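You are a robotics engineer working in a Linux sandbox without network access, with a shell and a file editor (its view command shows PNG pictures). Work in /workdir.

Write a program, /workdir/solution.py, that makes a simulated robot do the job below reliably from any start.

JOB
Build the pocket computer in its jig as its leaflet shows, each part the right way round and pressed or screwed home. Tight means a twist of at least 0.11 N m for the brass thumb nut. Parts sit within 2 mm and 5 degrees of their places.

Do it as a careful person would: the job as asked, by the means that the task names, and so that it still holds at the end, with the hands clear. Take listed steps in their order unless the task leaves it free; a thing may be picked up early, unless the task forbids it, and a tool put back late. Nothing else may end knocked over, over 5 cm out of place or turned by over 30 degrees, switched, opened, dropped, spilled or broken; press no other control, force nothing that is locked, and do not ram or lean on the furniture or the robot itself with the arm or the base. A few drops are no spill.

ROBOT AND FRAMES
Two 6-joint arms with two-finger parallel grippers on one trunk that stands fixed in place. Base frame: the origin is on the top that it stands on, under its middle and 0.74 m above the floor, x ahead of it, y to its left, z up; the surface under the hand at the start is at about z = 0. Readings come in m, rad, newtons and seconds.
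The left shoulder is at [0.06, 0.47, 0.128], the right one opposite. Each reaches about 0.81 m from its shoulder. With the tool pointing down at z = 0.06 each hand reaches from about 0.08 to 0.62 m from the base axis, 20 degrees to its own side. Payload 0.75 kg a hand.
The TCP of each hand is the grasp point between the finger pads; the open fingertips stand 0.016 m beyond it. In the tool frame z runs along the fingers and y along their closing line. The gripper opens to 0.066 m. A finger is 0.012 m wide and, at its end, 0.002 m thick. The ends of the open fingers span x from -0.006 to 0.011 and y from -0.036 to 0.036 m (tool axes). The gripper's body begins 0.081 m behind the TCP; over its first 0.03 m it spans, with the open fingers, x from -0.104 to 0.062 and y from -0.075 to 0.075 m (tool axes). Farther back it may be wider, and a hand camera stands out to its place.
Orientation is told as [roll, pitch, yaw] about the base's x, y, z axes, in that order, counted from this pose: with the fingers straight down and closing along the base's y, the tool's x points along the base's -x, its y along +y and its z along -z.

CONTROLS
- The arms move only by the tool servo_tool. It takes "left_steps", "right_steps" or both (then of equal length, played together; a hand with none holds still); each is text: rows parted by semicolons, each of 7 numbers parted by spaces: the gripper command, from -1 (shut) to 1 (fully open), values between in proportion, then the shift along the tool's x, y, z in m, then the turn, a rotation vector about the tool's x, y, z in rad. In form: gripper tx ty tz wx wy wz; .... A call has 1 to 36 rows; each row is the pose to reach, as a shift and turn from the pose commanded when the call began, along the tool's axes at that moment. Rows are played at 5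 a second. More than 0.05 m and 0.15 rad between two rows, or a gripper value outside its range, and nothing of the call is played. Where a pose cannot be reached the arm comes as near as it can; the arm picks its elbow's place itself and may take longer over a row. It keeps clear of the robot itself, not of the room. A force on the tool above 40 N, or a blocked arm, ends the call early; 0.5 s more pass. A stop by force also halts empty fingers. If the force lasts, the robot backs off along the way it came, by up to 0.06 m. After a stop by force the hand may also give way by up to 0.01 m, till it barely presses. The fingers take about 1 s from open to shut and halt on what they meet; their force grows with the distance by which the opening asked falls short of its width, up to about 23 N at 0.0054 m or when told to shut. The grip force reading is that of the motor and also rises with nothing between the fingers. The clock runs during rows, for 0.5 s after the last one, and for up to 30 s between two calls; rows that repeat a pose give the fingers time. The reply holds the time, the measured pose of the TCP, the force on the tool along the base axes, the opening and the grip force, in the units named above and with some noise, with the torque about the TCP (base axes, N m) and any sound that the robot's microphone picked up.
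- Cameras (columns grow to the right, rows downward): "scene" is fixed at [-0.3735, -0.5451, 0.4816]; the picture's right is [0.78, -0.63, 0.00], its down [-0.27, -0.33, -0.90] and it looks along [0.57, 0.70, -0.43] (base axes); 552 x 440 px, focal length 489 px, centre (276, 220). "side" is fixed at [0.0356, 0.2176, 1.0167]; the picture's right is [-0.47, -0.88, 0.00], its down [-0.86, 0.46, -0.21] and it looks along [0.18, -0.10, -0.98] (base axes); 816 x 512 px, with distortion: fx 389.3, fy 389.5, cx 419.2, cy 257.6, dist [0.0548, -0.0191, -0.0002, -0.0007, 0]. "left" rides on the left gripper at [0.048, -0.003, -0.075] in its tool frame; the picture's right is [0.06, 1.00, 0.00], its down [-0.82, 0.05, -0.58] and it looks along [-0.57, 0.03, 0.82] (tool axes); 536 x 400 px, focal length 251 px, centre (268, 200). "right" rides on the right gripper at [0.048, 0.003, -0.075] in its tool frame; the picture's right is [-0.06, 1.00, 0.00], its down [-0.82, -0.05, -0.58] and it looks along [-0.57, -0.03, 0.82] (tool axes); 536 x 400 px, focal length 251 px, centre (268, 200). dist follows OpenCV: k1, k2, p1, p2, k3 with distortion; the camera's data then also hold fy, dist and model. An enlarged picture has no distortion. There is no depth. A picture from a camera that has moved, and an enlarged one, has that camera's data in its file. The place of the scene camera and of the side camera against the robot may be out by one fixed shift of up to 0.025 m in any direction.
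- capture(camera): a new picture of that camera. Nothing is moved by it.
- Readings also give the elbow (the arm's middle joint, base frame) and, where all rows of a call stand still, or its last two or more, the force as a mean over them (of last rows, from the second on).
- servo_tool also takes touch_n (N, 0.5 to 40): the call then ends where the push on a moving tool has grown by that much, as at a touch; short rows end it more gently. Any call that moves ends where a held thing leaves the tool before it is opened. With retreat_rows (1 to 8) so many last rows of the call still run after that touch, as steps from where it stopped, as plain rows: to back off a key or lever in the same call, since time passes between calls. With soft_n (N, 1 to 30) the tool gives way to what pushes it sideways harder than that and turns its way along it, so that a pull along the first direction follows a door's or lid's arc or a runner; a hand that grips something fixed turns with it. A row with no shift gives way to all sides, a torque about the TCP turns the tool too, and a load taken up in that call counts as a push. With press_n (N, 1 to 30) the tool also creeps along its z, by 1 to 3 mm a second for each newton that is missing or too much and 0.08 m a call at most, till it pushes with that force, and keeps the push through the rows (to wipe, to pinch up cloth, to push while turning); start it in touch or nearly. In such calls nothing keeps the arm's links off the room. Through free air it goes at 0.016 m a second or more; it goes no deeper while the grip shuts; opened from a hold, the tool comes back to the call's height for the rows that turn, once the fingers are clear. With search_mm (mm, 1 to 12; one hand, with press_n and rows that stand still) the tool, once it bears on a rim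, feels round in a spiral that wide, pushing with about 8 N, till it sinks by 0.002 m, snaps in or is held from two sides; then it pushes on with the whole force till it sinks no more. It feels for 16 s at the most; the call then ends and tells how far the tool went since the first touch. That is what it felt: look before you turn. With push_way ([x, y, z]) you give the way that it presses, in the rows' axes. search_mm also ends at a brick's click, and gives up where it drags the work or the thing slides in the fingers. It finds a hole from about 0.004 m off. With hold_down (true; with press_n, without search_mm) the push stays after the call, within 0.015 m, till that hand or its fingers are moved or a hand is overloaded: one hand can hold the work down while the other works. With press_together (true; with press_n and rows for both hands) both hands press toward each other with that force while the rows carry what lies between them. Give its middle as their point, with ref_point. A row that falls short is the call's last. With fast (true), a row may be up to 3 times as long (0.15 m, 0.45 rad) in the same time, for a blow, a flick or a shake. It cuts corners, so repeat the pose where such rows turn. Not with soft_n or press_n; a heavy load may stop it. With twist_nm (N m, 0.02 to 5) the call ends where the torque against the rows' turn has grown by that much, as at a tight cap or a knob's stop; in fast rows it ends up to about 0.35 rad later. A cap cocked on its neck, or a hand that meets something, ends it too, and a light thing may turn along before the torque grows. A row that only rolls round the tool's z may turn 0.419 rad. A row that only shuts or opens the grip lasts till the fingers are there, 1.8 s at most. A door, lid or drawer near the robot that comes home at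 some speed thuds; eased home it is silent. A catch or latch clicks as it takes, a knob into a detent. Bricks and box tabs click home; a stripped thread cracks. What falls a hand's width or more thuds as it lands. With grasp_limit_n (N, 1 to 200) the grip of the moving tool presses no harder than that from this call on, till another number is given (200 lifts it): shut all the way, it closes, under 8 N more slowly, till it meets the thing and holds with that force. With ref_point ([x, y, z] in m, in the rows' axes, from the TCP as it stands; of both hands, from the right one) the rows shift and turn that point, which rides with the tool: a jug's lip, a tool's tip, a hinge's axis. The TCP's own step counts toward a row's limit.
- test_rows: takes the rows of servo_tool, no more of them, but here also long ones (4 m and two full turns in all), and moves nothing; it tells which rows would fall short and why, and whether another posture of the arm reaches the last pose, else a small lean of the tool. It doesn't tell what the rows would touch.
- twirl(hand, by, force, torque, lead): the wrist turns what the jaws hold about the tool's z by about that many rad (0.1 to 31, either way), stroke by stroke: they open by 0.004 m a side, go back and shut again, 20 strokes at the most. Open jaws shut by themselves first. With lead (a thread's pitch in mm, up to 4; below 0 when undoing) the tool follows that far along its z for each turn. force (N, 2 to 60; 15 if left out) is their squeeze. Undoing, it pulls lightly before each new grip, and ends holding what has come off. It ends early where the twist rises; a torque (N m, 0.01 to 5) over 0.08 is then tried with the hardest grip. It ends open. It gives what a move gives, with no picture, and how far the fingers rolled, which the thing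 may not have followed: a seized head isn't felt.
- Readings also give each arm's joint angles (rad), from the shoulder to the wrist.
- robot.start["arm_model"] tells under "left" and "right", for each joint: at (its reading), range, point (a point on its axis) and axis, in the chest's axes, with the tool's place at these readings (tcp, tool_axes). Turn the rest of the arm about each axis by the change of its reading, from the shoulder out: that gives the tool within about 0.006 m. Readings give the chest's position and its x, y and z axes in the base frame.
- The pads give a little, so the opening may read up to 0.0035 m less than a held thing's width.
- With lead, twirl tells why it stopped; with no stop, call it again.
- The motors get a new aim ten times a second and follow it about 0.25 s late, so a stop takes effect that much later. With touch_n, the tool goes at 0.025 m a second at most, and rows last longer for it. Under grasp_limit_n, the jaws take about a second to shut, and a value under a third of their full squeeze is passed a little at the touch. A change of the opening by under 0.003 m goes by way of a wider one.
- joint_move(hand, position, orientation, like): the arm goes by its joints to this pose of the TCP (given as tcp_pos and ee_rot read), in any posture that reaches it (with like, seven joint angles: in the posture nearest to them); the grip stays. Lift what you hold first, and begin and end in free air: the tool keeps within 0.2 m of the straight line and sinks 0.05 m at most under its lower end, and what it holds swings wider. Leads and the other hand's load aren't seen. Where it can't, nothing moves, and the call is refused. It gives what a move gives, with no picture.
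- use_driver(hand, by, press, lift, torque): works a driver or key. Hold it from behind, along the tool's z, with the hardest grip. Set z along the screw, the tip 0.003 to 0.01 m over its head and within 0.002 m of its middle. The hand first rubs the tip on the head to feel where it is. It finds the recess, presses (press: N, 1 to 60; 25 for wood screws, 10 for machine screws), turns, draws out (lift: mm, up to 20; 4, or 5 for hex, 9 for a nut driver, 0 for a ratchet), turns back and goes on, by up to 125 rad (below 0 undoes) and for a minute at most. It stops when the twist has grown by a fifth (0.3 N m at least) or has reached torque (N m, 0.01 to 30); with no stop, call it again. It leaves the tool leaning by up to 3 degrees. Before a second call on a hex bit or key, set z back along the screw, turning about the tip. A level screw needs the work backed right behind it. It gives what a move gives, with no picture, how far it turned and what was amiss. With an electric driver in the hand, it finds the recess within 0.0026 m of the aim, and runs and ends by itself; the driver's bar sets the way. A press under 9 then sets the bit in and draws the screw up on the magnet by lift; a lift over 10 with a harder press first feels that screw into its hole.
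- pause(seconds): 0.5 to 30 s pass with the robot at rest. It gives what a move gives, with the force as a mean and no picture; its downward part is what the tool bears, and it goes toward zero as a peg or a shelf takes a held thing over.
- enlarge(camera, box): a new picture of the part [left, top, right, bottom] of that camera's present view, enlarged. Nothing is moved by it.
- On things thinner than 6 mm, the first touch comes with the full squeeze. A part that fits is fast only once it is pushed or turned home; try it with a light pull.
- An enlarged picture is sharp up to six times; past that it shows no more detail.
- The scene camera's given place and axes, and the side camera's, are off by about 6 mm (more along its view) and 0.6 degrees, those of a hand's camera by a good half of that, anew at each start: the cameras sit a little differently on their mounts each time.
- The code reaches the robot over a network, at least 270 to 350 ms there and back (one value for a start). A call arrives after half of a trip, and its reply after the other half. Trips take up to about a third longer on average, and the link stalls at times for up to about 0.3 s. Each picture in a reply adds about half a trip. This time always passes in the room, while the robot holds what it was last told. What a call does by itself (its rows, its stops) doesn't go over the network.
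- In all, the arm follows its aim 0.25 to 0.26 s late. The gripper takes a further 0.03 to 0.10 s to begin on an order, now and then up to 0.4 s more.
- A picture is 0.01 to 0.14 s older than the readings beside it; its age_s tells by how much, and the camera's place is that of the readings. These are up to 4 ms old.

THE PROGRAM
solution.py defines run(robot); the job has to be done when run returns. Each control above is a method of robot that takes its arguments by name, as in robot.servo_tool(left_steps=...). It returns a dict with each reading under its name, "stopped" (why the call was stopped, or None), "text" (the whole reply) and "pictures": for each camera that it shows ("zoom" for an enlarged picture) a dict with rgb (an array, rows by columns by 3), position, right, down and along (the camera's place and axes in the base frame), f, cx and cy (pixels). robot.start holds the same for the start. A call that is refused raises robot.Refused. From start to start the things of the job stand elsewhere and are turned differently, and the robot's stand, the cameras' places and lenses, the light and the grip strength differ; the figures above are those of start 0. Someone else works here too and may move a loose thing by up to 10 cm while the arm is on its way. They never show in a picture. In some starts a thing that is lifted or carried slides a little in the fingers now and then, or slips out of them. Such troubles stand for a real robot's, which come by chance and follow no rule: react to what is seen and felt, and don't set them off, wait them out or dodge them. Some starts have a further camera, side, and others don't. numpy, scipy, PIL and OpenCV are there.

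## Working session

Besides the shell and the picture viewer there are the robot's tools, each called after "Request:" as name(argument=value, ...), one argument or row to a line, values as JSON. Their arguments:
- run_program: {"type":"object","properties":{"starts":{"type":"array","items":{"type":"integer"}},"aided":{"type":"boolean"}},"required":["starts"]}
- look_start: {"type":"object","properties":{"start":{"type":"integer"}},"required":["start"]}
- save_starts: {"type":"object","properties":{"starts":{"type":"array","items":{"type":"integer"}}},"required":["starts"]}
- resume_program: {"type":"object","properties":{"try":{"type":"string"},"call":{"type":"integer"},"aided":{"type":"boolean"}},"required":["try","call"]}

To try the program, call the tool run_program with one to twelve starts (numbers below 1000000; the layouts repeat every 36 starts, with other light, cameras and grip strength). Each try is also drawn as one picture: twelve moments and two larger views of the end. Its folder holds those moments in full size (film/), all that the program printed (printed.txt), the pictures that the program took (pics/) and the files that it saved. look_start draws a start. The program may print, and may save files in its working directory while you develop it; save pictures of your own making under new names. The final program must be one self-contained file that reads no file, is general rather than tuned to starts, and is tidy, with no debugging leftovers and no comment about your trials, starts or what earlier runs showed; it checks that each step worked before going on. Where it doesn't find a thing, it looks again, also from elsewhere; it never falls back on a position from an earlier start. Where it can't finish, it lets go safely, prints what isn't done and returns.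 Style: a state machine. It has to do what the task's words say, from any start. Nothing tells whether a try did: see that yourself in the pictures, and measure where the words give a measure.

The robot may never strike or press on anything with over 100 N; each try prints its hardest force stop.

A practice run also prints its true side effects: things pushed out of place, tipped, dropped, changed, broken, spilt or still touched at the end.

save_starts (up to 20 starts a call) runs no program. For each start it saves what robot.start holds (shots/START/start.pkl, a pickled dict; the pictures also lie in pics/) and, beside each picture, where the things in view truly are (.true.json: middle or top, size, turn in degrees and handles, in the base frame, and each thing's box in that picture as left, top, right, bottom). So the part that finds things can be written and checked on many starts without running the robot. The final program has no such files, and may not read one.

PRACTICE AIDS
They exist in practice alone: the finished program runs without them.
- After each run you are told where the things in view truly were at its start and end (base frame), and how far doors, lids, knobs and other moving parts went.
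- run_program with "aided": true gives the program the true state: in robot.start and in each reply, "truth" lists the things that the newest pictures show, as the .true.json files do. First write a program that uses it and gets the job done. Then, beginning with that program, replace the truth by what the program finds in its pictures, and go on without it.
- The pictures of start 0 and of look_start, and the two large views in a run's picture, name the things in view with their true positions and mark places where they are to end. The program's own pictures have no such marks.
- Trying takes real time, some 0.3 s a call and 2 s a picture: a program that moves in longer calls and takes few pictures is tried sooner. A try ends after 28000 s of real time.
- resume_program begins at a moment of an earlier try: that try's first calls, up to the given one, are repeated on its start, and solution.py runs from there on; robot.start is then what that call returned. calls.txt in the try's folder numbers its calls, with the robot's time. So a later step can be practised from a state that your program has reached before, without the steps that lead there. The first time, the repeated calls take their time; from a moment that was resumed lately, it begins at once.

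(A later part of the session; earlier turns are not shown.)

```bash
cd /workdir; cat dev/arm.py dev/seeing.py
```

```text
from models import *
from vision import *

def note(*words): pass  # dev

# ---------------------------------------------------------------------------- arms

JOINTS = [0, 1, 3, 4, 5, 6]
ELBOW = 2               # its angle is small when the arm is stretched, and the hand is then unsteady
OPEN = 0.066
FINGERTIP = np.array([3.7, 0.0, 16.0]) * MM
STIFFNESS = np.array([43, 265, 227, 10, 37, 10.4])      # of the joints, in N m per rad


class Setback(Exception):
    """A step did not go as planned."""


class Blocked(Setback):
    """An arm could not get where it was sent."""


def nearest_rotation(matrix):
    left, _, right = np.linalg.svd(matrix)
    return left @ right


def camera_pose(picture):
    return pose(nearest_rotation(np.c_[picture["right"], picture["down"], picture["along"]]), picture["position"])


def reported_pose(reply, hand):
    rotation = Rotation.from_euler("xyz", reply[hand + "_ee_rot"]).as_matrix()
    return pose(rotation @ TOOL_DOWN, reply[hand + "_tcp_pos"])


class Chain:
    """The kinematics of one arm, as its motors tell them."""

    def __init__(self, model, chest):
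        self.rest, self.limits = np.array(model["at"])[JOINTS], np.array(model["range"])[JOINTS]
        self.points = np.array(model["point"])[JOINTS] + chest
        self.axes = np.array(model["axis"])[JOINTS]
        self.axes /= norm(self.axes, axis=1, keepdims=True)
        self.tool = pose(nearest_rotation(np.transpose(model["tool_axes"])), np.array(model["tcp"]) + chest)

    def forward(self, angles):
        """The tool's pose, and a point and the axis of each joint."""
        rotation, shift, points, axes = np.eye(3), np.zeros(3), [], []
        for point, axis, change in zip(self.points, self.axes, angles - self.rest):
            points.append(rotation @ point + shift)
            axes.append(rotation @ axis)
            rotation = rotation @ turn(axis * change)
            shift = points[-1] - rotation @ point
        return pose(rotation, shift) @ self.tool, np.array(points), np.array(axes)

    def solve(self, target, seed=None):
        """The joint angles for a pose, with the elbow up; None if it is out of reach."""
        if seed is None:
            wrist = apply(target @ inv(self.tool), self.points[4]) - self.points[0]
            wrist_at_rest = self.points[4] - self.points[0]
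            swing = wrap(math.atan2(wrist[1], wrist[0]) - math.atan2(wrist_at_rest[1], wrist_at_rest[0]))
            roll = wrap(yaw_of(target) - yaw_of(self.tool) - swing)
            seed = self.rest + np.r_[swing * np.sign(self.axes[0, 2]), 0, 0, 0, 0, roll * np.sign(self.axes[5, 2])]
        angles = np.array(seed, float)
        for _ in range(20):
            tool, points, axes = self.forward(angles)
            miss = np.r_[target[:3, 3] - tool[:3, 3], turn_vector(target[:3, :3] @ tool[:3, :3].T)]
            if abs(miss).max() < 1e-6:
                return np.r_[angles[:5], wrap(angles[5])]
            jacobian = np.c_[np.cross(axes, tool[:3, 3] - points), axes].T
            change = np.linalg.solve(jacobian.T @ jacobian + 1e-7 * np.eye(6), jacobian.T @ miss)
            angles += change * min(1.0, 0.5 / abs(change).max())
        return None


class Arm:
    """One arm with its camera. Poses are true ones in the base frame; postures are joint readings."""

    def __init__(self, robot, hand):
        self.robot, self.hand, self.side = robot, hand, 1 if hand == "left" else -1
        start = robot.start
        self.chain = Chain(start["arm_model"][hand], np.round(start["chest position"], 3))
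        self.given_mount = inv(reported_pose(start, hand)) @ camera_pose(start["pictures"][hand])
        self.errors = np.zeros(15)      # of the joints' zeros (6), the camera's mount (6) and the arm's foot (3)
        self.slack = np.array([[0, 0, 0, 0, 0, 0], [3.5, 11.5, 9, 2.5, 2, 5]]).T * 1e-3     # bias and friction
        self.slack_covariance = np.array([np.diag([0.3 * band, 0.2 * band]) ** 2 for band in self.slack[:, 1]])
        self.grip, self.command = 1.0, None
        self.clicked, self.catches = False, 0       # whether a catch was heard to shut; how many more shut than opened
        self.clockwise = np.sign(self.chain.axes[5] @ self.chain.tool[:3, 2])
        self.read(start)

    # -- where things are

    def tool(self, posture=None):
        posture = self.posture if posture is None else posture
        return pose(None, self.errors[12:]) @ self.chain.forward(posture + self.errors[:6])[0]

    def tip(self):
        return apply(self.tool(), FINGERTIP)

    def mount(self):
        return step_pose(self.errors[6:12]) @ self.given_mount

    def solve(self, target):
        """The posture that puts the tool at a pose; None if there is no comfortable one."""
        posture = self.reach(target)
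        if posture is None:
            return None
        low = np.maximum(self.chain.limits[:, 0] + 0.06, (-np.inf, -np.inf, 0.55, -1.2, 0.3, -np.inf))
        high = np.minimum(self.chain.limits[:, 1] - 0.06, (np.inf, np.inf, np.inf, 1.2, np.inf, np.inf))
        return posture if (posture > low).all() and (posture < high).all() else None

    def reach(self, target):
        """The posture that puts the tool at a pose, comfortable or not; None if there is none."""
        angles = self.chain.solve(pose(None, -self.errors[12:]) @ target)
        return None if angles is None else angles - self.errors[:6]

    def read(self, reply):
        self.reply = reply  # dev
        self.listen(reply)
        self.opening = reply[self.hand + "_grip_width"]
        self.locate(reported_pose(reply, self.hand), np.array(reply[self.hand + "_joint angles"])[JOINTS])

    def listen(self, reply):
        sounds = str(reply.get("heard"))
        self.clicked |= "snap" in sounds
        self.catches += sounds.count("snap") - sounds.count("pop")
        note("HEARD", sounds) if "heard" in reply else None  # dev

    def locate(self, reported, near):
        posture = self.chain.solve(reported, near)
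        self.posture = near if posture is None else posture

    def look(self):
        reply = self.robot.capture(camera=self.hand)
        self.listen(reply)
        picture = reply["pictures"][self.hand]
        self.locate(camera_pose(picture) @ inv(self.given_mount), self.posture)
        view = View(picture, table_colour(picture["rgb"]))
        view.posture, view.place = self.posture, self.tool() @ self.mount()
        view.fingers = (finger_shape(self.opening), inv(self.mount()))
        return view

    def enlarge(self, view, points):
        """Adds to a picture a close-up of points that are given in the tool's frame."""
        pixels = view.project(apply(inv(self.mount()), points))
        size = view.size * np.clip((np.ptp(pixels, axis=0) / view.size).max(), 1 / 6, 1)
        corner = np.clip((pixels.min(0) + pixels.max(0) - size) / 2, 0, view.size - size)
        reply = self.robot.enlarge(camera=self.hand, box=np.r_[corner, corner + size].astype(int).tolist())
        self.listen(reply)
        view.close_ups.append(View(reply["pictures"]["zoom"], view.white))

    # -- moving

    def bias(self, posture):
        """What the command must be ahead of the posture for the joints to rest there."""
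        _, points, axes = self.chain.forward(posture)
        elbow, wrist = (points[[2, 4]] - points[1]) @ np.cross(axes[1], UP)
        return self.slack[:, 0] - np.array([0, 0.030 * (wrist + elbow), 0.032 * (wrist - elbow), 0, 0, 0])

    def order(self, control, **arguments):
        """Calls one of the robot's controls, which must run to its end."""
        try:
            reply = control(**arguments)
        except self.robot.Refused as refusal:
            self.command = None
            raise Blocked(f"a move of the {self.hand} arm was refused: {refusal}") from refusal
        self.read(reply)
        if reply["stopped"] or "out of reach" in reply["text"]:
            self.command = None
            reason = reply["stopped"] or f"the {self.hand} arm fell short of a pose"
            raise (Setback if "left the tool" in reason else Blocked)(reason)

    def commanded(self):
        """The pose that the arm is told to hold; where that is unknown, it is given a new one in free air."""
        if self.command is None:
            if self.tip()[2] < 0.1:
                with contextlib.suppress(Blocked):
                    self.send([np.r_[UP @ self.tool()[:3, :3] * height, 0, 0, 0] for height in (0.008, 0.016, 0.016)])
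            target = self.chain.forward(self.posture + self.bias(self.posture))[0]
            self.order(self.robot.joint_move, hand=self.hand, position=target[:3, 3].tolist(),
                       orientation=Rotation.from_matrix(target[:3, :3] @ TOOL_DOWN).as_euler("xyz").tolist(),
                       like=np.insert(self.posture, 2, 0).tolist())
            self.command = target
        return self.command

    def send(self, steps, **options):
        """Plays rows that are given from the present command on."""
        rows = ";".join(" ".join(f"{value:.6f}" for value in (self.grip, *step)) for step in steps)
        self.order(self.robot.servo_tool, **{self.hand + "_steps": rows}, **options)
        if self.command is not None:
            self.command = self.command @ step_pose(steps[-1])

    def play(self, commands):
        """Plays commands that are given as joint angles, with rows in between where they lie far apart."""
        poses = [self.commanded()]
        for command in commands:
            way = pose_step(inv(poses[-1]) @ self.chain.forward(command)[0])
            count = 1 + int(max(norm(way[:3]) / 0.048, norm(way[3:]) / 0.145))
            poses += [poses[-1] @ step_pose(way * (k + 1) / count) for k in range(count)]
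        for first in range(1, len(poses), 36):
            back = inv(self.command)
            self.send([pose_step(back @ each) for each in poses[first:first + 36]])

    def ask_opening(self, width):
        self.grip = float(np.clip(2 * width / OPEN - 1, -1, 1))

    def set_opening(self, width, **options):
        self.ask_opening(width)
        self.send(np.zeros((2, 6)), **options)

    def squeeze(self, force):
        self.set_opening(0, grasp_limit_n=force)

    def glide(self, waypoints, pace=1.0):
        """Moves through postures, leading each joint by its friction, and leaves the joints free of strain."""
        self.commanded()
        corners = [self.posture] + list(waypoints)
        path = np.vstack([np.linspace(a, b, 8, endpoint=False) for a, b in zip(corners, corners[1:])] + corners[-1:])
        tools = [self.chain.forward(posture)[0] for posture in path]
        steps = np.array([pose_step(inv(a) @ b) for a, b in zip(tools, tools[1:])])
        effort = np.r_[0, np.cumsum(np.maximum(norm(steps[:, :3], axis=1) / 0.04, norm(steps[:, 3:], axis=1) / 0.13))]
        speeds = [1.0]
        while sum(speeds) * pace < effort[-1]:
            count = len(speeds) + 1
            speeds = [min(1.0, 0.4 * (k + 1), 0.2 * 2.0 ** min(count - 1 - k, 3)) for k in range(count)]
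        marks = np.r_[0, np.cumsum(speeds)] / sum(speeds) * effort[-1]
        postures = np.array([np.interp(marks, effort, column) for column in path.T]).T
        commands, lean = [], np.zeros(6)
        for before, posture in zip(postures, postures[1:]):
            lean = np.where(abs(posture - before) > 1e-5, np.sign(posture - before), lean)
            commands.append(posture + self.bias(posture) + lean * self.slack[:, 1])
        self.play(commands + [commands[-1]] * 2 + [postures[-1] + self.bias(postures[-1])])
        self.learn(postures[-1] - self.posture, lean, abs(postures[-1] - postures[0]))

    def push(self, posture, force):
        """Bears down with a force from a posture. Where the work gives way, the shoulder alone follows it."""
        tool, points, axes = self.chain.forward(posture + self.errors[:6])
        torque = -force * np.cross(axes, apply(tool, FINGERTIP) - points)[:, 2]
        lean = np.sign(posture - self.posture) * (abs(posture - self.posture) > 1e-3)
        lean[1] = np.sign(force)
        self.play([posture + self.bias(posture) + lean * self.slack[:, 1] + torque / STIFFNESS] * 3)

    def relax(self):
        self.push(self.posture, 0)

    def swivel(self, change, pivot=0.0, **options):
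        """Turns the tool clockwise about its z or, slowly, about a line that lies `pivot` along its x."""
        count = 1 + int(abs(change) / (0.145 if pivot else 0.35))
        turns = [change * min(row / count, 1) for row in range(1, count + 3)]
        self.send([(pivot * (1 - math.cos(by)), -pivot * math.sin(by), 0, 0, 0, by) for by in turns], **options)

    def roll(self, angle):
        """Turns the wrist alone, to an angle that counts clockwise from the middle of its range."""
        self.swivel(angle - self.clockwise * self.chain.solve(self.commanded(), self.posture)[5])

    def learn(self, shortfall, lean, travel):
        """Updates each moved joint's bias and friction from how far it fell short."""
        for joint in np.flatnonzero(lean):
            covariance, band = self.slack_covariance[joint], self.slack[joint, 1]
            covariance += np.diag([(0.04 + min(travel[joint], 0.25)) * band, 0.02 * band]) ** 2
            effect = np.array([1.0, lean[joint]])
            noise = (2.5e-3 + min(0.02 * travel[joint], 3e-3)) ** 2
            gain = covariance @ effect / (effect @ covariance @ effect + noise)
            self.slack[joint] += gain * np.clip(shortfall[joint], -0.01, 0.01)
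            self.slack[joint, 1] = max(self.slack[joint, 1], 1e-3)
            covariance -= np.outer(gain, effect @ covariance)

    def trim(self, target, tilt=0.6 * DEG):
        """A posture that brings the fingertips to a pose, sparing waist and elbow if a slight tilt will do."""
        tool, points, axes = self.chain.forward(self.posture + self.errors[:6])
        tip = apply(tool, FINGERTIP)
        miss = np.r_[apply(target, FINGERTIP) - tip - self.errors[12:], turn_vector(target[:3, :3] @ tool[:3, :3].T)]
        jacobian = np.c_[np.cross(axes, tip - points), axes].T
        weight = np.array([1, 1, 1, 0.01, 0.01, 0.05])
        for free in ([1, 3, 4, 5], [0, 1, 3, 4, 5], [1, 2, 3, 4, 5], [0, 1, 2, 3, 4, 5]):
            change = np.zeros(6)
            change[free] = np.linalg.lstsq(jacobian[:, free] * weight[:, None], miss * weight, rcond=None)[0]
            if norm((miss - jacobian @ change)[3:5]) < tilt:
                break
        return self.posture + change * (abs(change) * norm(jacobian[:3], axis=0) + 0.06 * abs(change) > 0.08 * MM)
from parts import *

# ---------------------------------------------------------------------------- keeping track of the parts

WORK_AREA = np.array([(-0.12, -0.52), (0.64, 0.52)])
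LEAFLET_SLOPE = np.array([0, 0.5, 0.866])


def ruling(views, places):
    """How clearly the leaflet's thin lines and the dark pictures between them show, for each of its possible places."""
    rows = [(x, 0, 0) + LEAFLET_SLOPE * h for h in (6, 93, 180, 267) for x in np.linspace(-190, 190, 20)]
    columns = [(x, 0, 0) + LEAFLET_SLOPE * h for x in np.linspace(-201, 201, 5) for h in np.linspace(15, 260, 16)]
    lines = np.array(rows + columns) * MM
    across = np.array([LEAFLET_SLOPE] * len(rows) + [(1, 0, 0)] * len(columns)) * 4 * MM
    pictures = np.array([(x + dx, 0, 0) + LEAFLET_SLOPE * (h + dh) for x in (-151, -50, 50, 151) for h in (42, 129, 216)
                         for dx in (-15, 0, 15) for dh in (-8, 8)]) * MM
    total = np.zeros(len(places))
    for view in views:
        grey = np.log(cv2.GaussianBlur(view.image[..., 0], (0, 0), 0.7).clip(1) + 10)
        grey[cv2.resize(hidden_pixels(view, [view.fingers]), view.size) > 0] = 0
        grey[[0, -1]], grey[:, [0, -1]] = 0, 0
        seen = inv(view.place) @ places
        rotations, shifts = seen[:, :3, :3].transpose(0, 2, 1), seen[:, None, :3, 3]
        left, line, right, picture = (sample(grey, view.project(points @ rotations + shifts))[..., 0]
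                                      for points in (lines - across, lines, lines + across, pictures))
        darker, lighter = np.minimum(left, right), np.maximum(left, right)
        total += ((np.clip(darker - line, 0, 0.04) - np.clip(line - lighter, 0, 0.04)) * (darker > 4.9)).sum(1) / 0.04
        total += (np.clip((5.0 - picture) / 0.15, -1, 1) * (picture > 2.5)).sum(1)
    return total


def merged(parts, frame=np.eye(4)):
    """The solids of built-in parts, in a frame that is given in the jig's."""
    return [solid.moved(inv(frame) @ part.built_in, not part.landmark) for part in parts for solid in part.shape.solids]


class Lookout(Bench):
    """Finds the parts and follows them from picture to picture."""

    def __init__(self, robot):
        super().__init__(robot)
        self.shell, *self.parts = kit()
        self.plate, self.rack = jig_shape(), rack_shape()
        self.feet = [(foot_shape(), flat_pose(*arm.chain.points[0, :2])) for arm in self.arms]
        self.rebuild()

    def built(self):
        return [part for part in [self.shell] + self.parts if part.built_in is not None]

    def rebuild(self):
        self.assembly = Shape(self.plate.solids + merged(self.built()))

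    def bodies(self, without=None):
        """The shapes and places of all that is known to lie on the bench."""
        bodies = [(self.assembly, self.jig.place), (self.rack, self.jig.place)]
        bodies += [(part.shape, part.place) for part in self.parts if part.place is not None and part is not without]
        return bodies + [(self.leaflet.shape, self.leaflet.place)] * (self.leaflet.place is not None)

    def scenery(self, view, without=None):
        """All that may hide something in a picture."""
        bodies = self.bodies(without) + self.feet
        return [(shape, inv(view.place) @ place) for shape, place in bodies] + [view.fingers]

    def find_leaflet(self, views):
        """Searches the space behind the jig for the leaflet, ever closer round the best places so far."""
        random = np.random.default_rng(0)
        trials = random.uniform((-0.2, 0.16, -12 * DEG), (0.2, 0.3, 12 * DEG), (8000, 3))
        for width in (1.0, 0.7, 0.4, 0.2, 0.1):
            places = np.array([self.jig.place @ flat_pose(x, y, 0, yaw) for x, y, yaw in trials])
            scores = ruling(views, places)
            best = trials[np.argsort(-scores)[:int(60 * width)]]
            trials = random.choice(best, 1500) + random.normal(size=(1500, 3)) * (8 * MM, 6 * MM, 2 * DEG) * width
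        self.leaflet.score = scores.max()  # dev
        if scores.max() > 100:
            self.leaflet.place = places[scores.argmax()]

    # -- loose parts

    def rate(self, view, part, found, others):
        """Gives a fit its score for the part being there, from 0 to 1."""
        like, shown = likeness(view, part.shape, found.place, others)
        found.facing = facing(view, part.shape, found.place, others)
        found.like, found.shown = like, shown  # dev
        found.score = (math.sqrt(found.support * like) * min(1.0, shown / 0.25, found.count / 10)
                       * np.interp(found.facing, (-1, 0, 1), (0.6, 0.9, 1)))
        return found

    def examine(self, view, part, place, doubt):
        """Fits a part near a place. Rows of like features are also tried one feature further on."""
        others, doubt = self.scenery(view, part), part.narrowed(doubt)
        views, prior = [view] + view.close_ups, inv(view.place) @ place
        fits = [fit(views, part.shape, prior, doubt, others)]
        if view.close_ups:
            fits.append(refine(views, part.shape, prior, prior, doubt, others))
        if part.repeat and doubt[0, 0] > (0.2 * part.repeat) ** 2:
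            starts = [fits[0].place @ flat_pose(side * part.repeat, 0) for side in SIDES]
            fits += [refine([view], part.shape, start, start, doubt, others) for start in starts]
        return max((self.rate(view, part, found, others) for found in fits), key=lambda found: found.score)

    def resting_level(self, part):
        """The height of the flat surface on which a loose part lies; None if it lies across things."""
        from_above = inv(upright(*part.place[:2, 3], 5))
        points = apply(from_above @ part.place, 0.6 * part.shape.corners)
        depth = cast([(shape, from_above @ place) for shape, place in self.bodies(part)], points / points[:, 2:])[0]
        levels = 5 - np.minimum(depth, 5)
        flat = np.ptp(levels) < 0.5 * MM and abs(levels[0] - part.place[2, 3]) < 0.006
        return levels[0] if flat else None

    def adopt(self, view, part, found):
        part.place, part.doubt = view.place @ found.place, 4 * found.covariance + spread(0.05, 0.01)

    def adopt_best(self, part, guesses, doubt):
        """Tries guesses [(view, place)] both ways round. False if the part is at none of them."""
        results = [(self.examine(view, part, place @ flat_pose(0, 0, 0, flip), doubt), view)
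                   for view, place in guesses for flip in ((0, math.pi) if part.period > math.pi else (0,))]
        found, view = max(results, key=lambda result: result[0].score, default=(None, None))
        if found is None:
            return False
        note("discover", part.name, found, (view.place @ found.place)[:3, 3] / MM, view, part)
        if found.score > 0.6:
            self.adopt(view, part, found)
        return found.score > 0.6

    def discover(self, part, views):
        """Searches pictures for a part that lies on the bench."""
        candidates = []
        for view in views:
            hidden = hidden_pixels(view, [body for body in self.scenery(view, part) if body[0] is not self.rack])
            middle = view.place[:2, 3] + 0.12 * view.place[:2, 2]
            low, high = np.maximum(middle - 0.3, WORK_AREA[0]), np.minimum(middle + 0.3, WORK_AREA[1])
            if (low < high).all():
                matches = part.pattern.matches(view, hidden, low, high, 2)
                candidates += [(score, view, place) for score, place in matches]
        taken = [other.place[:2, 3] for other in self.parts if other is not part and other.place is not None]
        guesses = [(view, place) for _, view, place in sorted(candidates, key=lambda candidate: -candidate[0])
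                   if all(norm(place[:2, 3] - spot) > 0.014 for spot in taken + part.not_at[-1:])]
        return self.adopt_best(part, guesses[:5], part.play)

    def discover_fallen(self, part, view, last):
        """Searches a picture for a part that may lie askew on other things, near the pose where it was lost."""
        hidden, (x, y, z) = hidden_pixels(view, [view.fingers]), last[:3, 3]
        levels = np.arange(0.002, min(z + 0.008, 0.05), 0.008)
        matches = [match for level in levels
                   for match in part.pattern.matches(view, hidden, last[:2, 3] - 0.08, last[:2, 3] + 0.08, 2, level)]
        places = [flat_pose(x, y, level, yaw_of(last)) for level in levels]
        places += [place for _, place in sorted(matches, key=lambda match: -match[0])[:8]]
        twins = [self.jig.place @ other.built_in for other in self.built() if other.name == part.name]
        twins += [other.place for other in self.parts if other.name == part.name and other.place is not None]
        places = [place for place in places if all(norm(place[:2, 3] - twin[:2, 3]) > 0.014 for twin in twins)]
        return self.adopt_best(part, [(view, place) for place in places], spread(4, (9, 9, 6)))

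    # -- the assembly

    def sight_assembly(self, view, expected, shift_mm, turn_deg, load=()):
        """Where a picture shows the jig with all that is built in; None if it does not."""
        prior = inv(view.place) @ expected
        others = [view.fingers] + [(shape, inv(view.place) @ place) for shape, place in load]
        found = fit([view], self.assembly, prior, camera_doubt(prior, shift_mm, turn_deg), others)
        note("jig", found, offset(expected, view.place @ found.place), view, (self.assembly, found.place, others))
        return view.place @ found.place if found.support > 0.55 else None

    def sight_base(self, view, jig, base):
        """Follows the little that a built-in part, with all that rests on it, has shifted in the jig."""
        riders = [part for part in self.built() if part.rests_on(base)]
        rest = Shape(self.plate.solids + merged([part for part in self.built() if part not in riders]))
        shape, seen = Shape(merged(riders, base.built_in)), inv(view.place) @ jig
        prior = seen @ base.built_in
        found = fit([view], shape, prior, spread((0.6, 0.6, 0.01), (0.01, 0.01, 0.4)), [view.fingers, (rest, seen)])
        note("base", base.name, found, offset(prior, found.place), view, (shape, found.place, [view.fingers, (rest, seen)]))
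        if found.support > 0.6:
            change = inv(seen) @ found.place @ inv(base.built_in)
            for part in riders:
                part.built_in = change @ part.built_in
            self.rebuild()
```

```bash
cd /workdir; cat show.sh; cat dev/harness.py; cat dev/sol_log.py; cat dev/ed.py; ls runs | tail -30
```

```text
#!/bin/bash
# show.sh run pattern
cat /workdir/runs/$1/out.txt | tr -s ' ' | sed -E 's/(left|right) joints allow a turn[^]]*\]( \/ )?//; s/\| None \|//' | grep -E "$2" | cut -c1-${3:-220}
"""dev only: logging, overlays, checkpoints"""
import copy,sys,os,pickle,time,glob,traceback
from base import Log
from job import *
from tools import draw,save
np.set_printoptions(precision=2,suppress=True,linewidth=200)
class H:
    out=None; robot=None; B=None; n=0; pics=True; ck=(State.PLAN,State.INSERT,State.SCREW,State.RECOVER)
def fmt(w):
    if isinstance(w,Arm):
        r=w.reply; return f"F{np.array(r.get(w.hand+'_mean force',r[w.hand+'_force'])).round(0)} Mz {r[w.hand+'_moment'][2]} w{w.opening/MM:.1f}"
    if isinstance(w,Fit): return f"[{getattr(w,'score',0):.2f} s{w.support:.2f} n{w.count} l{getattr(w,'like',0):.2f} v{getattr(w,'shown',0):.2f} f{getattr(w,'facing',0):.1f}]"
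    if isinstance(w,(float,np.floating)): return f'{w:.2f}'
    return str(w)
def note(*words):
    words=list(words); tag=''
    if len(words)>2 and isinstance(words[-2],View):
        what=words.pop(); view=words.pop()
        if H.pics:
            if isinstance(what,Part): f=[w for w in words if isinstance(w,Fit)][-1]; what=(what.shape,f.place,H.B.scenery(view,what))
            H.n+=1; tag=f' o{H.n:03d}'; os.makedirs('ov',exist_ok=True)
            cv2.imwrite(f'ov/{H.n:03d}.jpg',draw(view,[what[:2]],2,what[2])[:,:,::-1],[1,88])
    if words[0]=='STATE' and words[1] in H.ck: checkpoint(words[1])
    print(f'#{len(H.robot.log)-1+H.base}',*map(fmt,words),tag,file=H.out,flush=True)
def say(arm,tag=''):
    r=arm.reply; h=arm.hand
    note(tag,'F',np.array(r.get(h+'_mean force',r[h+'_force'])),'M',np.array(r[h+'_moment']),'w',arm.opening/MM,'|',r['stopped'],'|',extra(r))
def extra(r):
    return ' / '.join(l for l in r['text'].split('\n') if l and not l.startswith(('left_','right_','time_s','chest')))
def truth(name=None):
    for c in H.robot.log[::-1]:
        T=c[2].get('truth')
        if T: break
    else: return
    if isinstance(T,dict): T=T.get('things',T)
    note('truth',[(t['name'][-8:],t["centre"],t["foot_top_z"],t["yaw"],t['tilt']) for t in T if t['name']==name])
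def checkpoint(state):
    B=H.B; views=B.views
    for a in B.arms: a.robot=None
    os.makedirs('ck',exist_ok=True); n=len(H.robot.log)-1+H.base
    if views and getattr(H,'saved',None) is not views:
        H.saved=views; H.vfile=os.path.abspath(f'ck/views{n}.pkl'); 
        small=[]
        for v in views:
            w=copy.copy(v); w.rgb=v.rgb.astype(np.float16); w.image=None; small.append(w)
        pickle.dump(small,open(H.vfile,'wb'))
    B.views=getattr(H,'vfile',None); cls=B.__class__; B.__class__=Job
    pickle.dump((n,state,B),open(f'ck/{n}.pkl','wb'))
    B.views=views; B.__class__=cls
    for a in B.arms: a.robot=H.robot
def play(robot,cls=Job,prepare=None):
    """fresh start, or the state checkpointed at the moment resumed"""
    H.robot=robot=Log(robot); H.out=open('out.txt','w'); H.base=0
    for m in list(sys.modules.values()):
        if getattr(m,'note',None) is not None and '/workdir/dev' in (getattr(m,'__file__','') or '') and m.__name__!='harness': m.note=note
    try:
        if not os.path.exists('/workdir/resume.txt'): B,state=cls(robot),State.CALIBRATE
        else:
            H.base,state,B=pickle.load(open(open('/workdir/resume.txt').read().strip(),'rb'))
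            B.__class__=cls; H.vfile=B.views; B.views=H.saved=pickle.load(open(B.views,'rb'))
            for v in B.views: v.rgb=v.rgb.astype(np.float32); v.image=v.rgb@OPPONENT.T
            for a in B.arms: a.robot=robot; a.__dict__.setdefault('clicked',False); a.__dict__.setdefault('catches',0)
            for p,q in zip([B.shell]+B.parts,kit()):
                for k,v in q.__dict__.items():
                    if k not in('place','doubt','built_in','base'): setattr(p,k,v)
            B.rebuild(); B.feet=[(foot_shape(), flat_pose(*a.chain.points[0, :2])) for a in B.arms]
            for a in B.arms:
                q=a.posture; a.read(robot.start)
                if abs(q-a.posture).max()>.03: a.command=None; note('resume mismatch',a.hand,q,a.posture)
        H.B=B
        if prepare: state=prepare(B,state) or state
        B.run(state)
    except Exception: note(traceback.format_exc()); print('CRASH')
    finally: note('END cpu',time.process_time()); H.robot.save(); H.out.close()
import sys; sys.path.insert(0,'/workdir/dev')
from harness import *
class X(Job):
    def watch_work(self):
        r=super().watch_work(); truth(self.part.name); return r
    def follow_through(self,angle):
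        self.arm.look(); truth(self.part.name); r=super().follow_through(angle); note('through',self.arm,(inv(self.arm.tool())@self.seat_of(self.part))[:2,3]/MM); self.arm.look(); truth(self.part.name); return r
    def inspect(self):
        try: super().inspect()
        finally: truth(self.part.name)
    def on_recover(self):
        if self.part: truth(self.part.name)
        return super().on_recover()
def run(robot): play(robot,X)
def sub(f,*pairs):
    s=open(f).read()
    for a,b in zip(pairs[::2],pairs[1::2]):
        assert s.count(a)==1,(f,a,s.count(a))
        s=s.replace(a,b)
    open(f,'w').write(s)
def between(f,a,b,new):
    s=open(f).read(); i=s.index(a); j=s.index(b,i) if b else len(s); open(f,'w').write(s[:i]+new+s[j:])
027_start1012
027_start1023
027_start1026
027_start1029
027_start1037
027_start1038
027_start1039
027_start1040
028_start1023
028_start1029
028_start1040
028_start2033
028_start2035
028_start2036
028_start2038
028_start2039
028_start2040
028_start2042
029_start1023
029_start1029
029_start2035
029_start3027
029_start3028
029_start3029
029_start3034
029_start3037
029_start3045
029_start3051
029_start3059
029_start3081
```

```bash
cd /workdir; grep -n "STATE\|SETBACK\|HEARD" runs/029_start3081/printed.txt | cut -c1-160 | sed -n 20,90p
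```

```text
(no output)
```

```bash
cd /workdir; ./show.sh 029_start3081 '.' 190 | awk '/STATE State.INSERT copper/{f=1} f{print; n++} n>75{exit}'
```

```text
#202 STATE State.INSERT copper heat sink 
#205 held copper heat sink [0.73 s0.67 n1353 l0.79 v1.00 f1.0] [0.73 s0.67 n1361 l0.79 v1.00 f1.0] [-0.01 -0. -0.05 -0.1 0.18 -0.03] o076
#208 held copper heat sink [0.74 s0.69 n1372 l0.80 v1.00 f1.0] [0.73 s0.68 n1372 l0.80 v1.00 f1.0] [-0.09 -0.02 0.09 -0.39 -0.18 -0.05] o077
#208 jig [0.00 s0.95 n556 l0.00 v0.00 f0.0] [ 0.3 -0.12 0.03 0. -0.02 0.03] o078
#208 misfit [ 1.42 -0.54 38.43 -0.39 -0.23 -0.2 ] 
#208 truth [('eat sink', [0.272, 0.027, 0.064], [0.059, 0.07], 180.0, 1)] 
#211 held copper heat sink [0.75 s0.73 n1377 l0.78 v1.00 f1.0] [0.75 s0.73 n1361 l0.78 v1.00 f1.0] [-0.1 -0.01 0.08 -0.27 -0.2 -0.05] o079
#211 jig [0.00 s0.97 n485 l0.00 v0.00 f0.0] [ 0.69 -0.06 0.28 0.04 -0.05 0.05] o080
#211 misfit [ 1.14 1.4 6.65 0.03 0.15 -0.05] 
#211 truth [('eat sink', [0.274, 0.027, 0.033], [0.027, 0.038], 180.0, 0)] 
#214 held copper heat sink [0.73 s0.71 n1323 l0.75 v1.00 f1.0] [0.73 s0.72 n1321 l0.75 v1.00 f1.0] [-0.13 -0.02 0.11 -0.29 0.05 -0.04] o081
#214 jig [0.00 s0.94 n505 l0.00 v0.00 f0.0] [ 0.55 -0.16 0.14 -0.01 -0.05 0.01] o082
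#214 misfit [-0. -0.08 9.34 -0.33 0.94 0.05] 
#214 truth [('eat sink', [0.273, 0.028, 0.035], [0.03, 0.041], 180.0, 1)] 
#215 push 4 [ 2.99 0.57 -4.31 0.16 0.78 -0.15] F[ 2. -3. 2.] Mz -0.07 w27.4 
#216 push 4 [ 0.46 -0.82 -2.12 0.53 0.26 0.14] F[-0. 1. 2.] Mz 0.07 w27.4 
#217 push 4 [-0.15 0.08 -1.67 0.3 0.09 -0.01] F[ 0. -0. 6.] Mz -0.08 w27.4 
#218 push 7 [ 0.25 0.48 -1.37 0.25 0.2 -0.13] F[-0. 2. 8.] Mz 0.04 w27.4 
#220 held copper heat sink [0.74 s0.73 n1346 l0.76 v1.00 f1.0] [0.74 s0.72 n1349 l0.76 v1.00 f1.0] [-0.19 -0.02 0.19 -0.34 0.04 -0.08] o083
#220 jig [0.00 s0.96 n482 l0.00 v0.00 f0.0] [ 0.55 0.07 0.19 0.05 -0.03 0.04] o084
#220 misfit [ 1.3 -0.45 1.66 -0.36 0.26 0.01] 
#220 truth [('eat sink', [0.272, 0.027, 0.026], [0.021, 0.031], 180.0, 1)] 
#221 push 7 [ 0.78 0.41 0.07 0.38 0.34 -0.07] F[ 2. -4. 11.] Mz -0.01 w27.4 
#222 push 7 [ 0.78 0.41 0.06 0.37 0.22 -0.06] F[-2. 6. 9.] Mz 0.02 w27.4 
#223 push 10 [ 0.78 0.41 0.15 0.31 0.06 -0.05] F[ 1. -2. 15.] Mz 0.01 w27.4 
#225 held copper heat sink [0.75 s0.71 n1371 l0.78 v1.00 f1.0] [0.75 s0.72 n1372 l0.78 v1.00 f1.0] [-0.16 -0.02 0.16 -0.28 0.1 -0.04] o085
#225 jig [0.00 s0.69 n481 l0.00 v0.00 f0.0] [ 0.86 -0.26 -0.17 0.1 -0.05 0.02] o086
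#225 misfit [ 0.93 -0.12 0.08 -0.36 0.21 0.07] 
#225 truth [('eat sink', [0.272, 0.027, 0.026], [0.021, 0.031], 180.0, 1)] 
#229 STATE State.PRESS copper heat sink 
#231 jig [0.00 s0.85 n566 l0.00 v0.00 f0.0] [-0.18 0.11 -0.15 0.14 0.19 -0.13] o087
#231 hover miss [ -1.42 0.72 -37.49 -0.07 -0.49 -0.23] 
#233 jig [0.00 s0.85 n479 l0.00 v0.00 f0.0] [ 0. -0.03 0.07 0.1 0.03 -0. ] o088
#233 hover miss [-1.3 -0.41 -1.21 -0.11 -0.06 0.1 ] 
#235 jig [0.00 s0.80 n465 l0.00 v0.00 f0.0] [ 0.27 -0.02 0.25 0.06 -0. 0.02] o089
#235 hover miss [ 0.15 0.38 1.4 -0.02 0.85 0.06] 
#236 push 4 [ 1.98 -0.19 -2.88 0.08 0.45 -0.09] F[ 1. -1. 3.] Mz -0.03 w11.2 
#237 push 4 [ 0.25 -0.11 -0.61 0.12 0.05 -0.07] F[-0. 0. 2.] Mz -0.04 w11.2 
#238 push 4 [-0.16 -0.02 -0.23 0.01 -0.01 -0.07] F[ 0. -1. 6.] Mz 0.02 w11.2 
#239 push 7 [-0.16 0.08 -0.23 0.01 -0.01 -0.07] F[-1. 2. 8.] Mz -0.03 w11.2 
#240 push 7 [-0.16 0.08 -0.23 0.01 -0.01 -0.07] F[-1. 2. 9.] Mz 0.0 w11.2 
#241 push 10 [-0.16 0.08 -0.23 0.01 -0.01 -0.07] F[-2. 4. 11.] Mz 0.01 w11.2 
#242 push 14 [-0.16 0.08 -0.13 0.01 -0.01 -0.07] F[ 2. -3. 17.] Mz 0.0 w11.2 
#245 SETBACK the catch of the copper heat sink does not shut 
#245 STATE State.RECOVER copper heat sink 
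#245 truth [('eat sink', [0.272, 0.027, 0.026], [0.021, 0.031], 180.0, 0)] 
#249 STATE State.FIND copper heat sink 
#251 discover copper heat sink [0.87 s0.84 n57 l0.89 v1.00 f1.0] [278.69 28.87 23.08] o090
#251 STATE State.PLAN copper heat sink 
#251 plan left 0 0.09 False [278.69 28.87 23.08] [279.12 29.78 21. ] 
#253 jig [0.00 s0.79 n735 l0.00 v0.00 f0.0] [ 1.21 -0.13 -0.87 0.02 0.53 -0.08] o091
#253 base main board [0.00 s0.84 n356 l0.00 v0.00 f0.0] [ 0.81 0.06 0. 0. -0. 0.23] o092
#253 STATE State.TAKE copper heat sink 
#255 follow copper heat sink [0.82 s0.77 n150 l0.87 v1.00 f1.0] [ 0.61 -0.27 -0.12 -0.12 0.03 -0.14] o093
#257 follow copper heat sink [0.76 s0.73 n233 l0.79 v1.00 f1.0] [-0.18 -0.3 -0.43 -0.94 0.34 -0.15] o094
#259 follow copper heat sink [0.78 s0.78 n260 l0.78 v1.00 f1.0] [-0.02 -0.08 -0.62 -0.07 -0.09 -0.11] o095
#259 take miss [ 0.76 -1.47 -0.99 0.12 0.07 0.04] 
#260 HEARD pop 
#260 closed 27.10 
#262 gripped copper heat sink [0.81 s0.83 n1333 l0.79 v1.00 f1.0] [ 0.43 -1.44 -0.77 0.12 -0.06 0.12] o096
#262 STATE State.INSERT copper heat sink 
#263 HEARD snap, pop 
#263 SETBACK stopped in row 12 (left hand): the force on the tool passed its limit at 40 N (the readings are from after the stop); the commanded pose is now the measured one 
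#263 STATE State.RECOVER copper heat sink 
#263 truth [('eat sink', [0.273, 0.027, 0.026], [0.02, 0.031], 173.0, 1)] 
#266 HEARD pop 
#269 STATE State.FIND copper heat sink 
#271 discover copper heat sink [0.87 s0.86 n109 l0.87 v0.99 f1.0] [280.93 27.92 19.36] o097
#271 STATE State.PLAN copper heat sink 
#271 plan left 0 4.92 False [280.93 27.92 19.36] [279.06 28.96 21. ] 
#273 jig [0.00 s0.89 n678 l0.00 v0.00 f0.0] [-0.25 -0.5 -0.44 0.15 -0.05 -0.19] o098
#273 base main board [0.00 s0.70 n281 l0.00 v0.00 f0.0] [ 0.04 0.09 0. 0. -0. -0.24] o099
#273 STATE State.TAKE copper heat sink 
#276 follow copper heat sink [0.88 s0.88 n150 l0.88 v1.00 f1.0] [-1.3 -0.61 -0.1 0.1 0.11 0.49] o100
#278 follow copper heat sink [0.72 s0.68 n223 l0.76 v1.00 f1.0] [-0.31 -0.07 -0.28 -0.04 0.2 0.08] o101
#280 follow copper heat sink [0.71 s0.70 n275 l0.73 v1.00 f1.0] [-0.14 -0.21 -0.57 0.63 0.17 -0.15] o102
```

```bash
cd /workdir; ./show.sh 029_start3027 '.' 190 | awk '/STATE State.INSERT screen/{f=1} f{print; n++} n>85{exit}'
```

```text
#795 STATE State.INSERT screen unit 
#797 held screen unit [0.93 s0.97 n357 l0.90 v0.66 f1.0] [0.93 s0.97 n358 l0.90 v0.66 f1.0] [ 0.06 -0.01 -0.08 -0.04 0.02 0.01] o290
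#800 held screen unit [0.97 s0.99 n343 l0.96 v0.66 f1.0] [0.98 s0.99 n344 l0.96 v0.66 f1.0] [ 0.03 0.02 -0.15 0.12 -0.07 -0.01] o291
#800 jig [0.00 s0.81 n172 l0.00 v0.00 f0.0] [-0.1 -0.38 -0.13 -0.05 0.02 -0. ] o292
#800 misfit [ 1. 1.98 32.93 0.44 0.09 -0.24] 
#800 truth [('een unit', [0.282, 0.1, 0.067], [0.061, 0.072], -90.0, 0)] 
#802 held screen unit [0.97 s0.97 n355 l0.96 v0.66 f1.0] [0.97 s0.97 n354 l0.96 v0.66 f1.0] [-0.07 -0.01 -0.08 -0.01 -0.06 -0.02] o293
#802 jig [0.00 s0.79 n150 l0.00 v0.00 f0.0] [-0.11 -0.46 -0.05 -0.07 0.02 -0.02] o294
#802 misfit [-1.92 1.83 8.87 0.04 0.15 -0.03] 
#802 truth [('een unit', [0.282, 0.103, 0.043], [0.037, 0.049], -90.0, 0)] 
#804 held screen unit [0.97 s0.98 n356 l0.95 v0.66 f1.0] [0.97 s0.98 n356 l0.95 v0.66 f1.0] [ 0.01 -0. -0.11 0.02 -0.03 -0.02] o295
#804 jig [0.00 s0.80 n154 l0.00 v0.00 f0.0] [-0.22 -0.19 -0.14 -0.02 0.03 -0.01] o296
#804 misfit [-0.13 -0.19 8.99 -0.47 -0.29 0.28] 
#804 truth [('een unit', [0.28, 0.102, 0.043], [0.036, 0.049], -90.0, 1)] 
#805 push 4 [ 0.86 1.12 -6.76 0.63 -0.12 -0.13] F[-0. 1. 1.] Mz 0.01 w54.6 
#806 push 4 [ 1.74 1.08 -3.89 0.21 0.67 -0.3 ] F[1. 2. 1.] Mz -0.15 w54.6 
#807 push 4 [-0.07 1.34 -2.95 0.34 0.05 -0.08] F[-0. 1. 2.] Mz 0.16 w54.6 
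#808 push 4 [-0.07 1.22 -2.64 0.11 0.15 -0.25] F[ 2. -1. 2.] Mz -0.08 w54.6 
#809 push 7 [-0.29 1.34 -1.85 0.39 0.16 -0.19] F[-1. 2. 5.] Mz 0.23 w54.6 
#810 push 4 [-0.29 1.34 -1.85 0.39 0.16 -0.19] F[-1. 3. 1.] Mz -0.1 w54.6 
#811 push 7 [-0.49 1.54 -1.55 0.34 0.16 -0.31] F[ 2. -0. 6.] Mz -0.09 w54.6 
#812 held screen unit [0.96 s0.97 n348 l0.96 v0.65 f1.0] [0.97 s0.98 n346 l0.96 v0.65 f1.0] [-0.07 0.02 -0.06 0.16 0.54 -0.05] o297
#812 jig [0.00 s0.79 n187 l0.00 v0.00 f0.0] [-0.5 0.07 -0.24 0.06 0.07 0.06] o298
#812 misfit [ 0.45 -0.41 0.73 -0.21 0.92 0.11] 
#812 truth [('een unit', [0.28, 0.101, 0.035], [0.028, 0.041], -90.0, 1)] 
#813 push 7 [-0.84 1.35 -0.02 -0.21 0.28 -0.22] F[ 4. -5. 10.] Mz -0.04 w54.6 
#814 push 10 [-0.84 1.35 -0.02 -0.21 0.28 -0.22] F[ 1. -0. 9.] Mz 0.18 w54.6 
#815 push 14 [-0.85 1.46 0.07 -0.1 0.23 -0.17] F[ 2. -2. 12.] Mz 0.22 w54.6 
#816 held screen unit [0.97 s0.98 n326 l0.96 v0.66 f1.0] [0.97 s0.98 n325 l0.96 v0.66 f1.0] [-0.09 0.05 0.31 0.22 0.22 -0.11] o299
#816 jig [0.00 s0.77 n182 l0.00 v0.00 f0.0] [-0.33 0.03 0.33 0.04 0.04 -0.03] o300
#816 misfit [ 0.62 0.11 -0.3 0.19 0.06 0.17] 
#816 truth [('een unit', [0.28, 0.101, 0.034], [0.028, 0.04], -90.0, 0)] 
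#820 STATE State.PRESS screen unit 
#822 jig [0.00 s0.90 n241 l0.00 v0.00 f0.0] [ 0.33 -0.13 0.21 0.04 -0.07 0.11] o301
#822 hover miss [ 0.67 -1.83 -36.79 -0. 0.37 0.17] 
#824 jig [0.00 s0.83 n203 l0.00 v0.00 f0.0] [-0.49 0.08 -0.16 0.16 -0. 0.03] o302
#824 hover miss [-0.07 -1.27 -2.52 0.08 0.26 0.18] 
#826 jig [0.00 s0.84 n195 l0.00 v0.00 f0.0] [ 0.11 0.03 -0.04 0.1 -0.05 0.01] o303
#826 hover miss [ 0.69 -0.54 -0.59 0.09 0.78 -0.35] 
#827 push 4 [-0.59 1.04 -6.11 0.25 0.57 -0.34] F[-0. 1. 2.] Mz 0.1 w49.6 
#828 push 4 [ 0.79 0.12 -1.31 0.24 0.46 -0.25] F[ 1. -1. 3.] Mz 0.05 w49.6 
#829 push 4 [ 0.99 0.11 -0.61 0.24 0.52 -0.25] F[-3. 6. 7.] Mz 0.03 w49.6 
#830 push 4 [ 0.89 0.21 -0.61 0.24 0.51 -0.19] F[-3. 6. 8.] Mz -0.01 w49.8 
#831 push 7 [ 0.78 0.23 -0.53 0.46 0.35 0.15] F[-1. 3. 10.] Mz 0.02 w49.6 
#832 push 7 [ 0.68 0.24 -0.53 0.52 0.24 0.03] F[-1. 2. 11.] Mz -0.08 w49.6 
#833 push 10 [ 0.68 0.24 -0.54 0.47 0.18 0.03] F[-0. 2. 14.] Mz -0.01 w49.6 
#834 push 14 [ 0.68 0.24 -0.54 0.47 0.06 0.03] F[-0. 2. 16.] Mz 0.04 w49.6 
#835 push 18 [ 0.78 0.36 -0.46 0.42 -0.17 0.02] F[-0. 1. 21.] Mz 0.06 w49.6 
#838 SETBACK the catch of the screen unit does not shut 
#838 STATE State.RECOVER screen unit 
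#838 truth [('een unit', [0.28, 0.101, 0.034], [0.028, 0.04], -90.0, 0)] 
#842 STATE State.FIND screen unit 
#844 discover screen unit [0.97 s1.00 n275 l0.95 v1.00 f1.0] [280.75 98.98 28.25] o304
#844 STATE State.PLAN screen unit 
#844 plan left 0 0.36 False [280.75 98.98 28.25] [280.66 99.3 27.9 ] 
#846 jig [0.00 s0.88 n280 l0.00 v0.00 f0.0] [-0.72 0.18 0.4 0.1 -0.17 -0.07] o305
#846 base middle frame [0.00 s0.49 n485 l0.00 v0.00 f0.0] [ 0.42 0.16 0. -0. 0. -0.23] o306
#846 STATE State.TAKE screen unit 
#848 follow screen unit [0.93 s0.91 n279 l0.95 v0.77 f1.0] [-0.95 0.1 -0.41 0.56 -0.03 0.17] o307
#850 follow screen unit [0.95 s0.92 n333 l0.97 v0.69 f1.0] [-0.33 0.41 0.16 0.32 0.01 0.02] o308
#852 follow screen unit [0.95 s0.92 n371 l0.97 v0.60 f1.0] [-0.01 0.1 0.08 -0.05 0.03 0.03] o309
#852 take miss [-3.63 -0.79 0.53 0.2 0.05 -0.12] 
#854 follow screen unit [0.95 s0.93 n372 l0.98 v0.61 f1.0] [ 0.21 -0.22 -0.08 0.03 -0.02 0.01] o310
#854 take miss [-2.68 0.54 0.19 -0.23 0.22 0.16] 
#855 closed 54.60 
#856 gripped screen unit [0.97 s0.96 n361 l0.98 v0.61 f1.0] [ 0.03 -0.77 -0.12 -0.07 0.04 0.04] o311
#856 STATE State.INSERT screen unit 
#857 push 4 [ 1.22 -0.33 0.43 -0.1 -0.09 -0.19] F[ 2. -2. 8.] Mz 0.12 w54.6 
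#858 push 7 [ 1.22 -0.34 0.43 -0.1 -0.04 -0.19] F[-0. 1. 8.] Mz 0.15 w54.6 
#859 held screen unit [0.97 s0.96 n363 l0.98 v0.61 f1.0] [0.97 s0.96 n363 l0.98 v0.61 f1.0] [-0.03 -0.01 0.03 -0.13 0.1 -0. ] o312
#859 jig [0.00 s0.84 n165 l0.00 v0.00 f0.0] [-0.2 0.4 0.04 0.07 0.02 0.02] o313
#859 misfit [-0.16 0.1 -0.33 -0.1 0.04 0.12] 
#859 truth [('een unit', [0.28, 0.101, 0.034], [0.028, 0.04], -90.0, 0)] 
#860 push 7 [ 1.33 -0.06 0.67 -0.03 0.17 -0.11] F[ 3. -5. 10.] Mz 0.16 w54.6 
#861 push 10 [ 1.33 -0.03 0.79 0.09 -0.11 -0.16] F[-0. 1. 11.] Mz -0.07 w54.6 
#862 push 14 [ 1.23 -0.03 0.79 0.09 -0.11 -0.05] F[ 0. -1. 15.] Mz 0.17 w54.6 
#863 held screen unit [0.97 s0.95 n361 l0.98 v0.61 f1.0] [0.97 s0.95 n361 l0.98 v0.61 f1.0] [ 0.01 -0.07 0.28 -0.49 0.14 0.03] o314
#863 jig [0.00 s0.85 n183 l0.00 v0.00 f0.0] [-0.38 0.31 0.23 0.04 0.04 0.02] o315
#863 misfit [-0.15 0.08 -0.37 -0.1 0.04 0.11] 
#863 truth [('een unit', [0.28, 0.101, 0.034], [0.028, 0.04], -90.0, 0)] 
#867 STATE State.PRESS screen unit 
#869 jig [0.00 s0.86 n257 l0.00 v0.00 f0.0] [ 1.15 -0.82 -0.6 -0.02 -0.05 0.05] o316
#869 hover miss [ 1.72 -1.55 -36.48 0.02 0.56 0.11] 
#871 jig [0.00 s0.73 n200 l0.00 v0.00 f0.0] [-0.46 0.07 -0.11 0.05 0.05 -0.01] o317
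#871 hover miss [-0.75 -0.61 0.24 -0.09 -0.08 -0.02] 
#872 push 4 [ 0.85 1.22 -4.2 -0.06 0.62 -0.19] F[ 1. -0. 2.] Mz -0.12 w49.6 
```

```bash
cd /workdir; grep -l "does not shut" runs/*/out.txt | head -30; echo; for f in $(ls runs/0[12]*/out.txt); do awk -v f=$f '/STATE State.PRESS/{p=1; name=$4" "$5; last=""; h=0; next} p&&/ push /{last=$0} p&&/HEARD/{h=1} p&&/STATE|SETBACK/{ if(last!="") print f, name, "heard=" h, last; p=0}' $f; done | tr -s ' ' | cut -c1-170 | tail -70
```

```text
runs/025_start33/out.txt
runs/029_start3027/out.txt
runs/029_start3081/out.txt

runs/016_start13/out.txt screen unit heard=0 #1495 push 28 [-1.07 -1.16 -0.53 0.02 0.51 0.27] F[-5. 6. 26.] Mz -0.02 w49.3 
runs/023_start35/out.txt processor module heard=1 #180 push 4 [ 0.08 0.32 -1.29 -0.42 0.19 -0.01] F[-0. 1. 6.] Mz -0.03 w34.8 
runs/025_start32/out.txt copper heat heard=1 #274 push 4 [ 0.06 0.45 0.15 -0.46 0.4 0.07] F[-0. 1. 7.] Mz -0.02 w34.7 
runs/025_start33/out.txt keyboard unit heard=0 #830 push 28 [-0.97 0.28 -0.01 0.15 -0.49 0.12] F[ 1. 3. 32.] Mz -0.04 w49.4 
runs/026_start34/out.txt processor module heard=1 #142 push 4 [-0.11 0.29 -0.55 -0.4 0.18 0.04] F[ 2. -3. 7.] Mz -0.11 w35.0 
runs/028_start1023/out.txt screen unit heard=1 #919 push 4 [-1.07 -0.25 -0.66 0.15 0.04 -0.11] F[-1. 2. 5.] Mz 0.05 w50.5 
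runs/029_start3027/out.txt screen unit heard=0 #835 push 18 [ 0.78 0.36 -0.46 0.42 -0.17 0.02] F[-0. 1. 21.] Mz 0.06 w49.6 
runs/029_start3027/out.txt screen unit heard=0 #879 push 18 [ 0.44 1.38 -1.04 -0.16 -0.13 -0.1 ] F[ 3. -3. 22.] Mz -0.11 w49.6 
runs/029_start3027/out.txt screen unit heard=0 #921 push 18 [ 0.27 0.91 -0.55 0. 0.34 0.11] F[ 2. -1. 22.] Mz 0.01 w49.5 
runs/029_start3027/out.txt screen unit heard=0 #966 push 18 [ 0.32 0.14 -0.46 0.3 0.05 -0.11] F[-0. 2. 19.] Mz 0.06 w49.6 
runs/029_start3027/out.txt screen unit heard=0 #1008 push 18 [ 0.49 1.67 -1.42 -0.05 -0.02 -0.12] F[ 3. -3. 21.] Mz -0.07 w49.6 
runs/029_start3027/out.txt screen unit heard=0 #1053 push 18 [-0.21 -0.26 -1.69 0.17 0.43 -0.01] F[-1. 2. 19.] Mz 0.06 w49.3 
runs/029_start3027/out.txt screen unit heard=0 #1097 push 18 [ 0.22 0.81 -0.73 0.3 0.52 -0.18] F[-1. 5. 20.] Mz 0.06 w49.5 
runs/029_start3027/out.txt screen unit heard=0 #1141 push 18 [ 0.87 -0.04 -1.14 0.03 -0.18 -0.17] F[-1. 1. 20.] Mz 0.2 w49.5 
runs/029_start3027/out.txt screen unit heard=0 #1185 push 18 [-0.26 0.69 -0.68 0.27 0.21 0.15] F[ 2. -1. 20.] Mz -0.16 w49.3 
runs/029_start3027/out.txt screen unit heard=0 #1233 push 18 [ 0.26 0.61 -0.62 0.31 0.1 0.01] F[-2. 4. 20.] Mz 0.0 w49.5 
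runs/029_start3081/out.txt copper heat heard=0 #242 push 14 [-0.16 0.08 -0.13 0.01 -0.01 -0.07] F[ 2. -3. 17.] Mz 0.0 w11.2 
runs/029_start3081/out.txt copper heat heard=0 #371 push 14 [ 0.52 0.03 1.65 -0.53 0.25 -0.01] F[-4. 8. 17.] Mz -0.11 w34.3 
runs/029_start3081/out.txt screen unit heard=0 #1015 push 18 [ 0.96 0.78 -1.8 0.41 0.59 -0.13] F[ 1. -1. 21.] Mz 0.06 w49.5 
runs/029_start3081/out.txt screen unit heard=0 #1177 push 18 [ 1.58 0.61 -1.69 0.23 0.43 -0.09] F[ 0. 2. 22.] Mz -0.16 w49.5 
runs/029_start3081/out.txt screen unit heard=0 #1302 push 18 [ 1.48 0.19 -2.12 0.48 0.7 -0.15] F[-0. 2. 21.] Mz -0.08 w49.5 
runs/029_start3081/out.txt screen unit heard=0 #1499 push 18 [ 0.81 0.08 -1.9 0.29 0.36 -0.04] F[-0. 1. 20.] Mz 0.02 w49.5 
```

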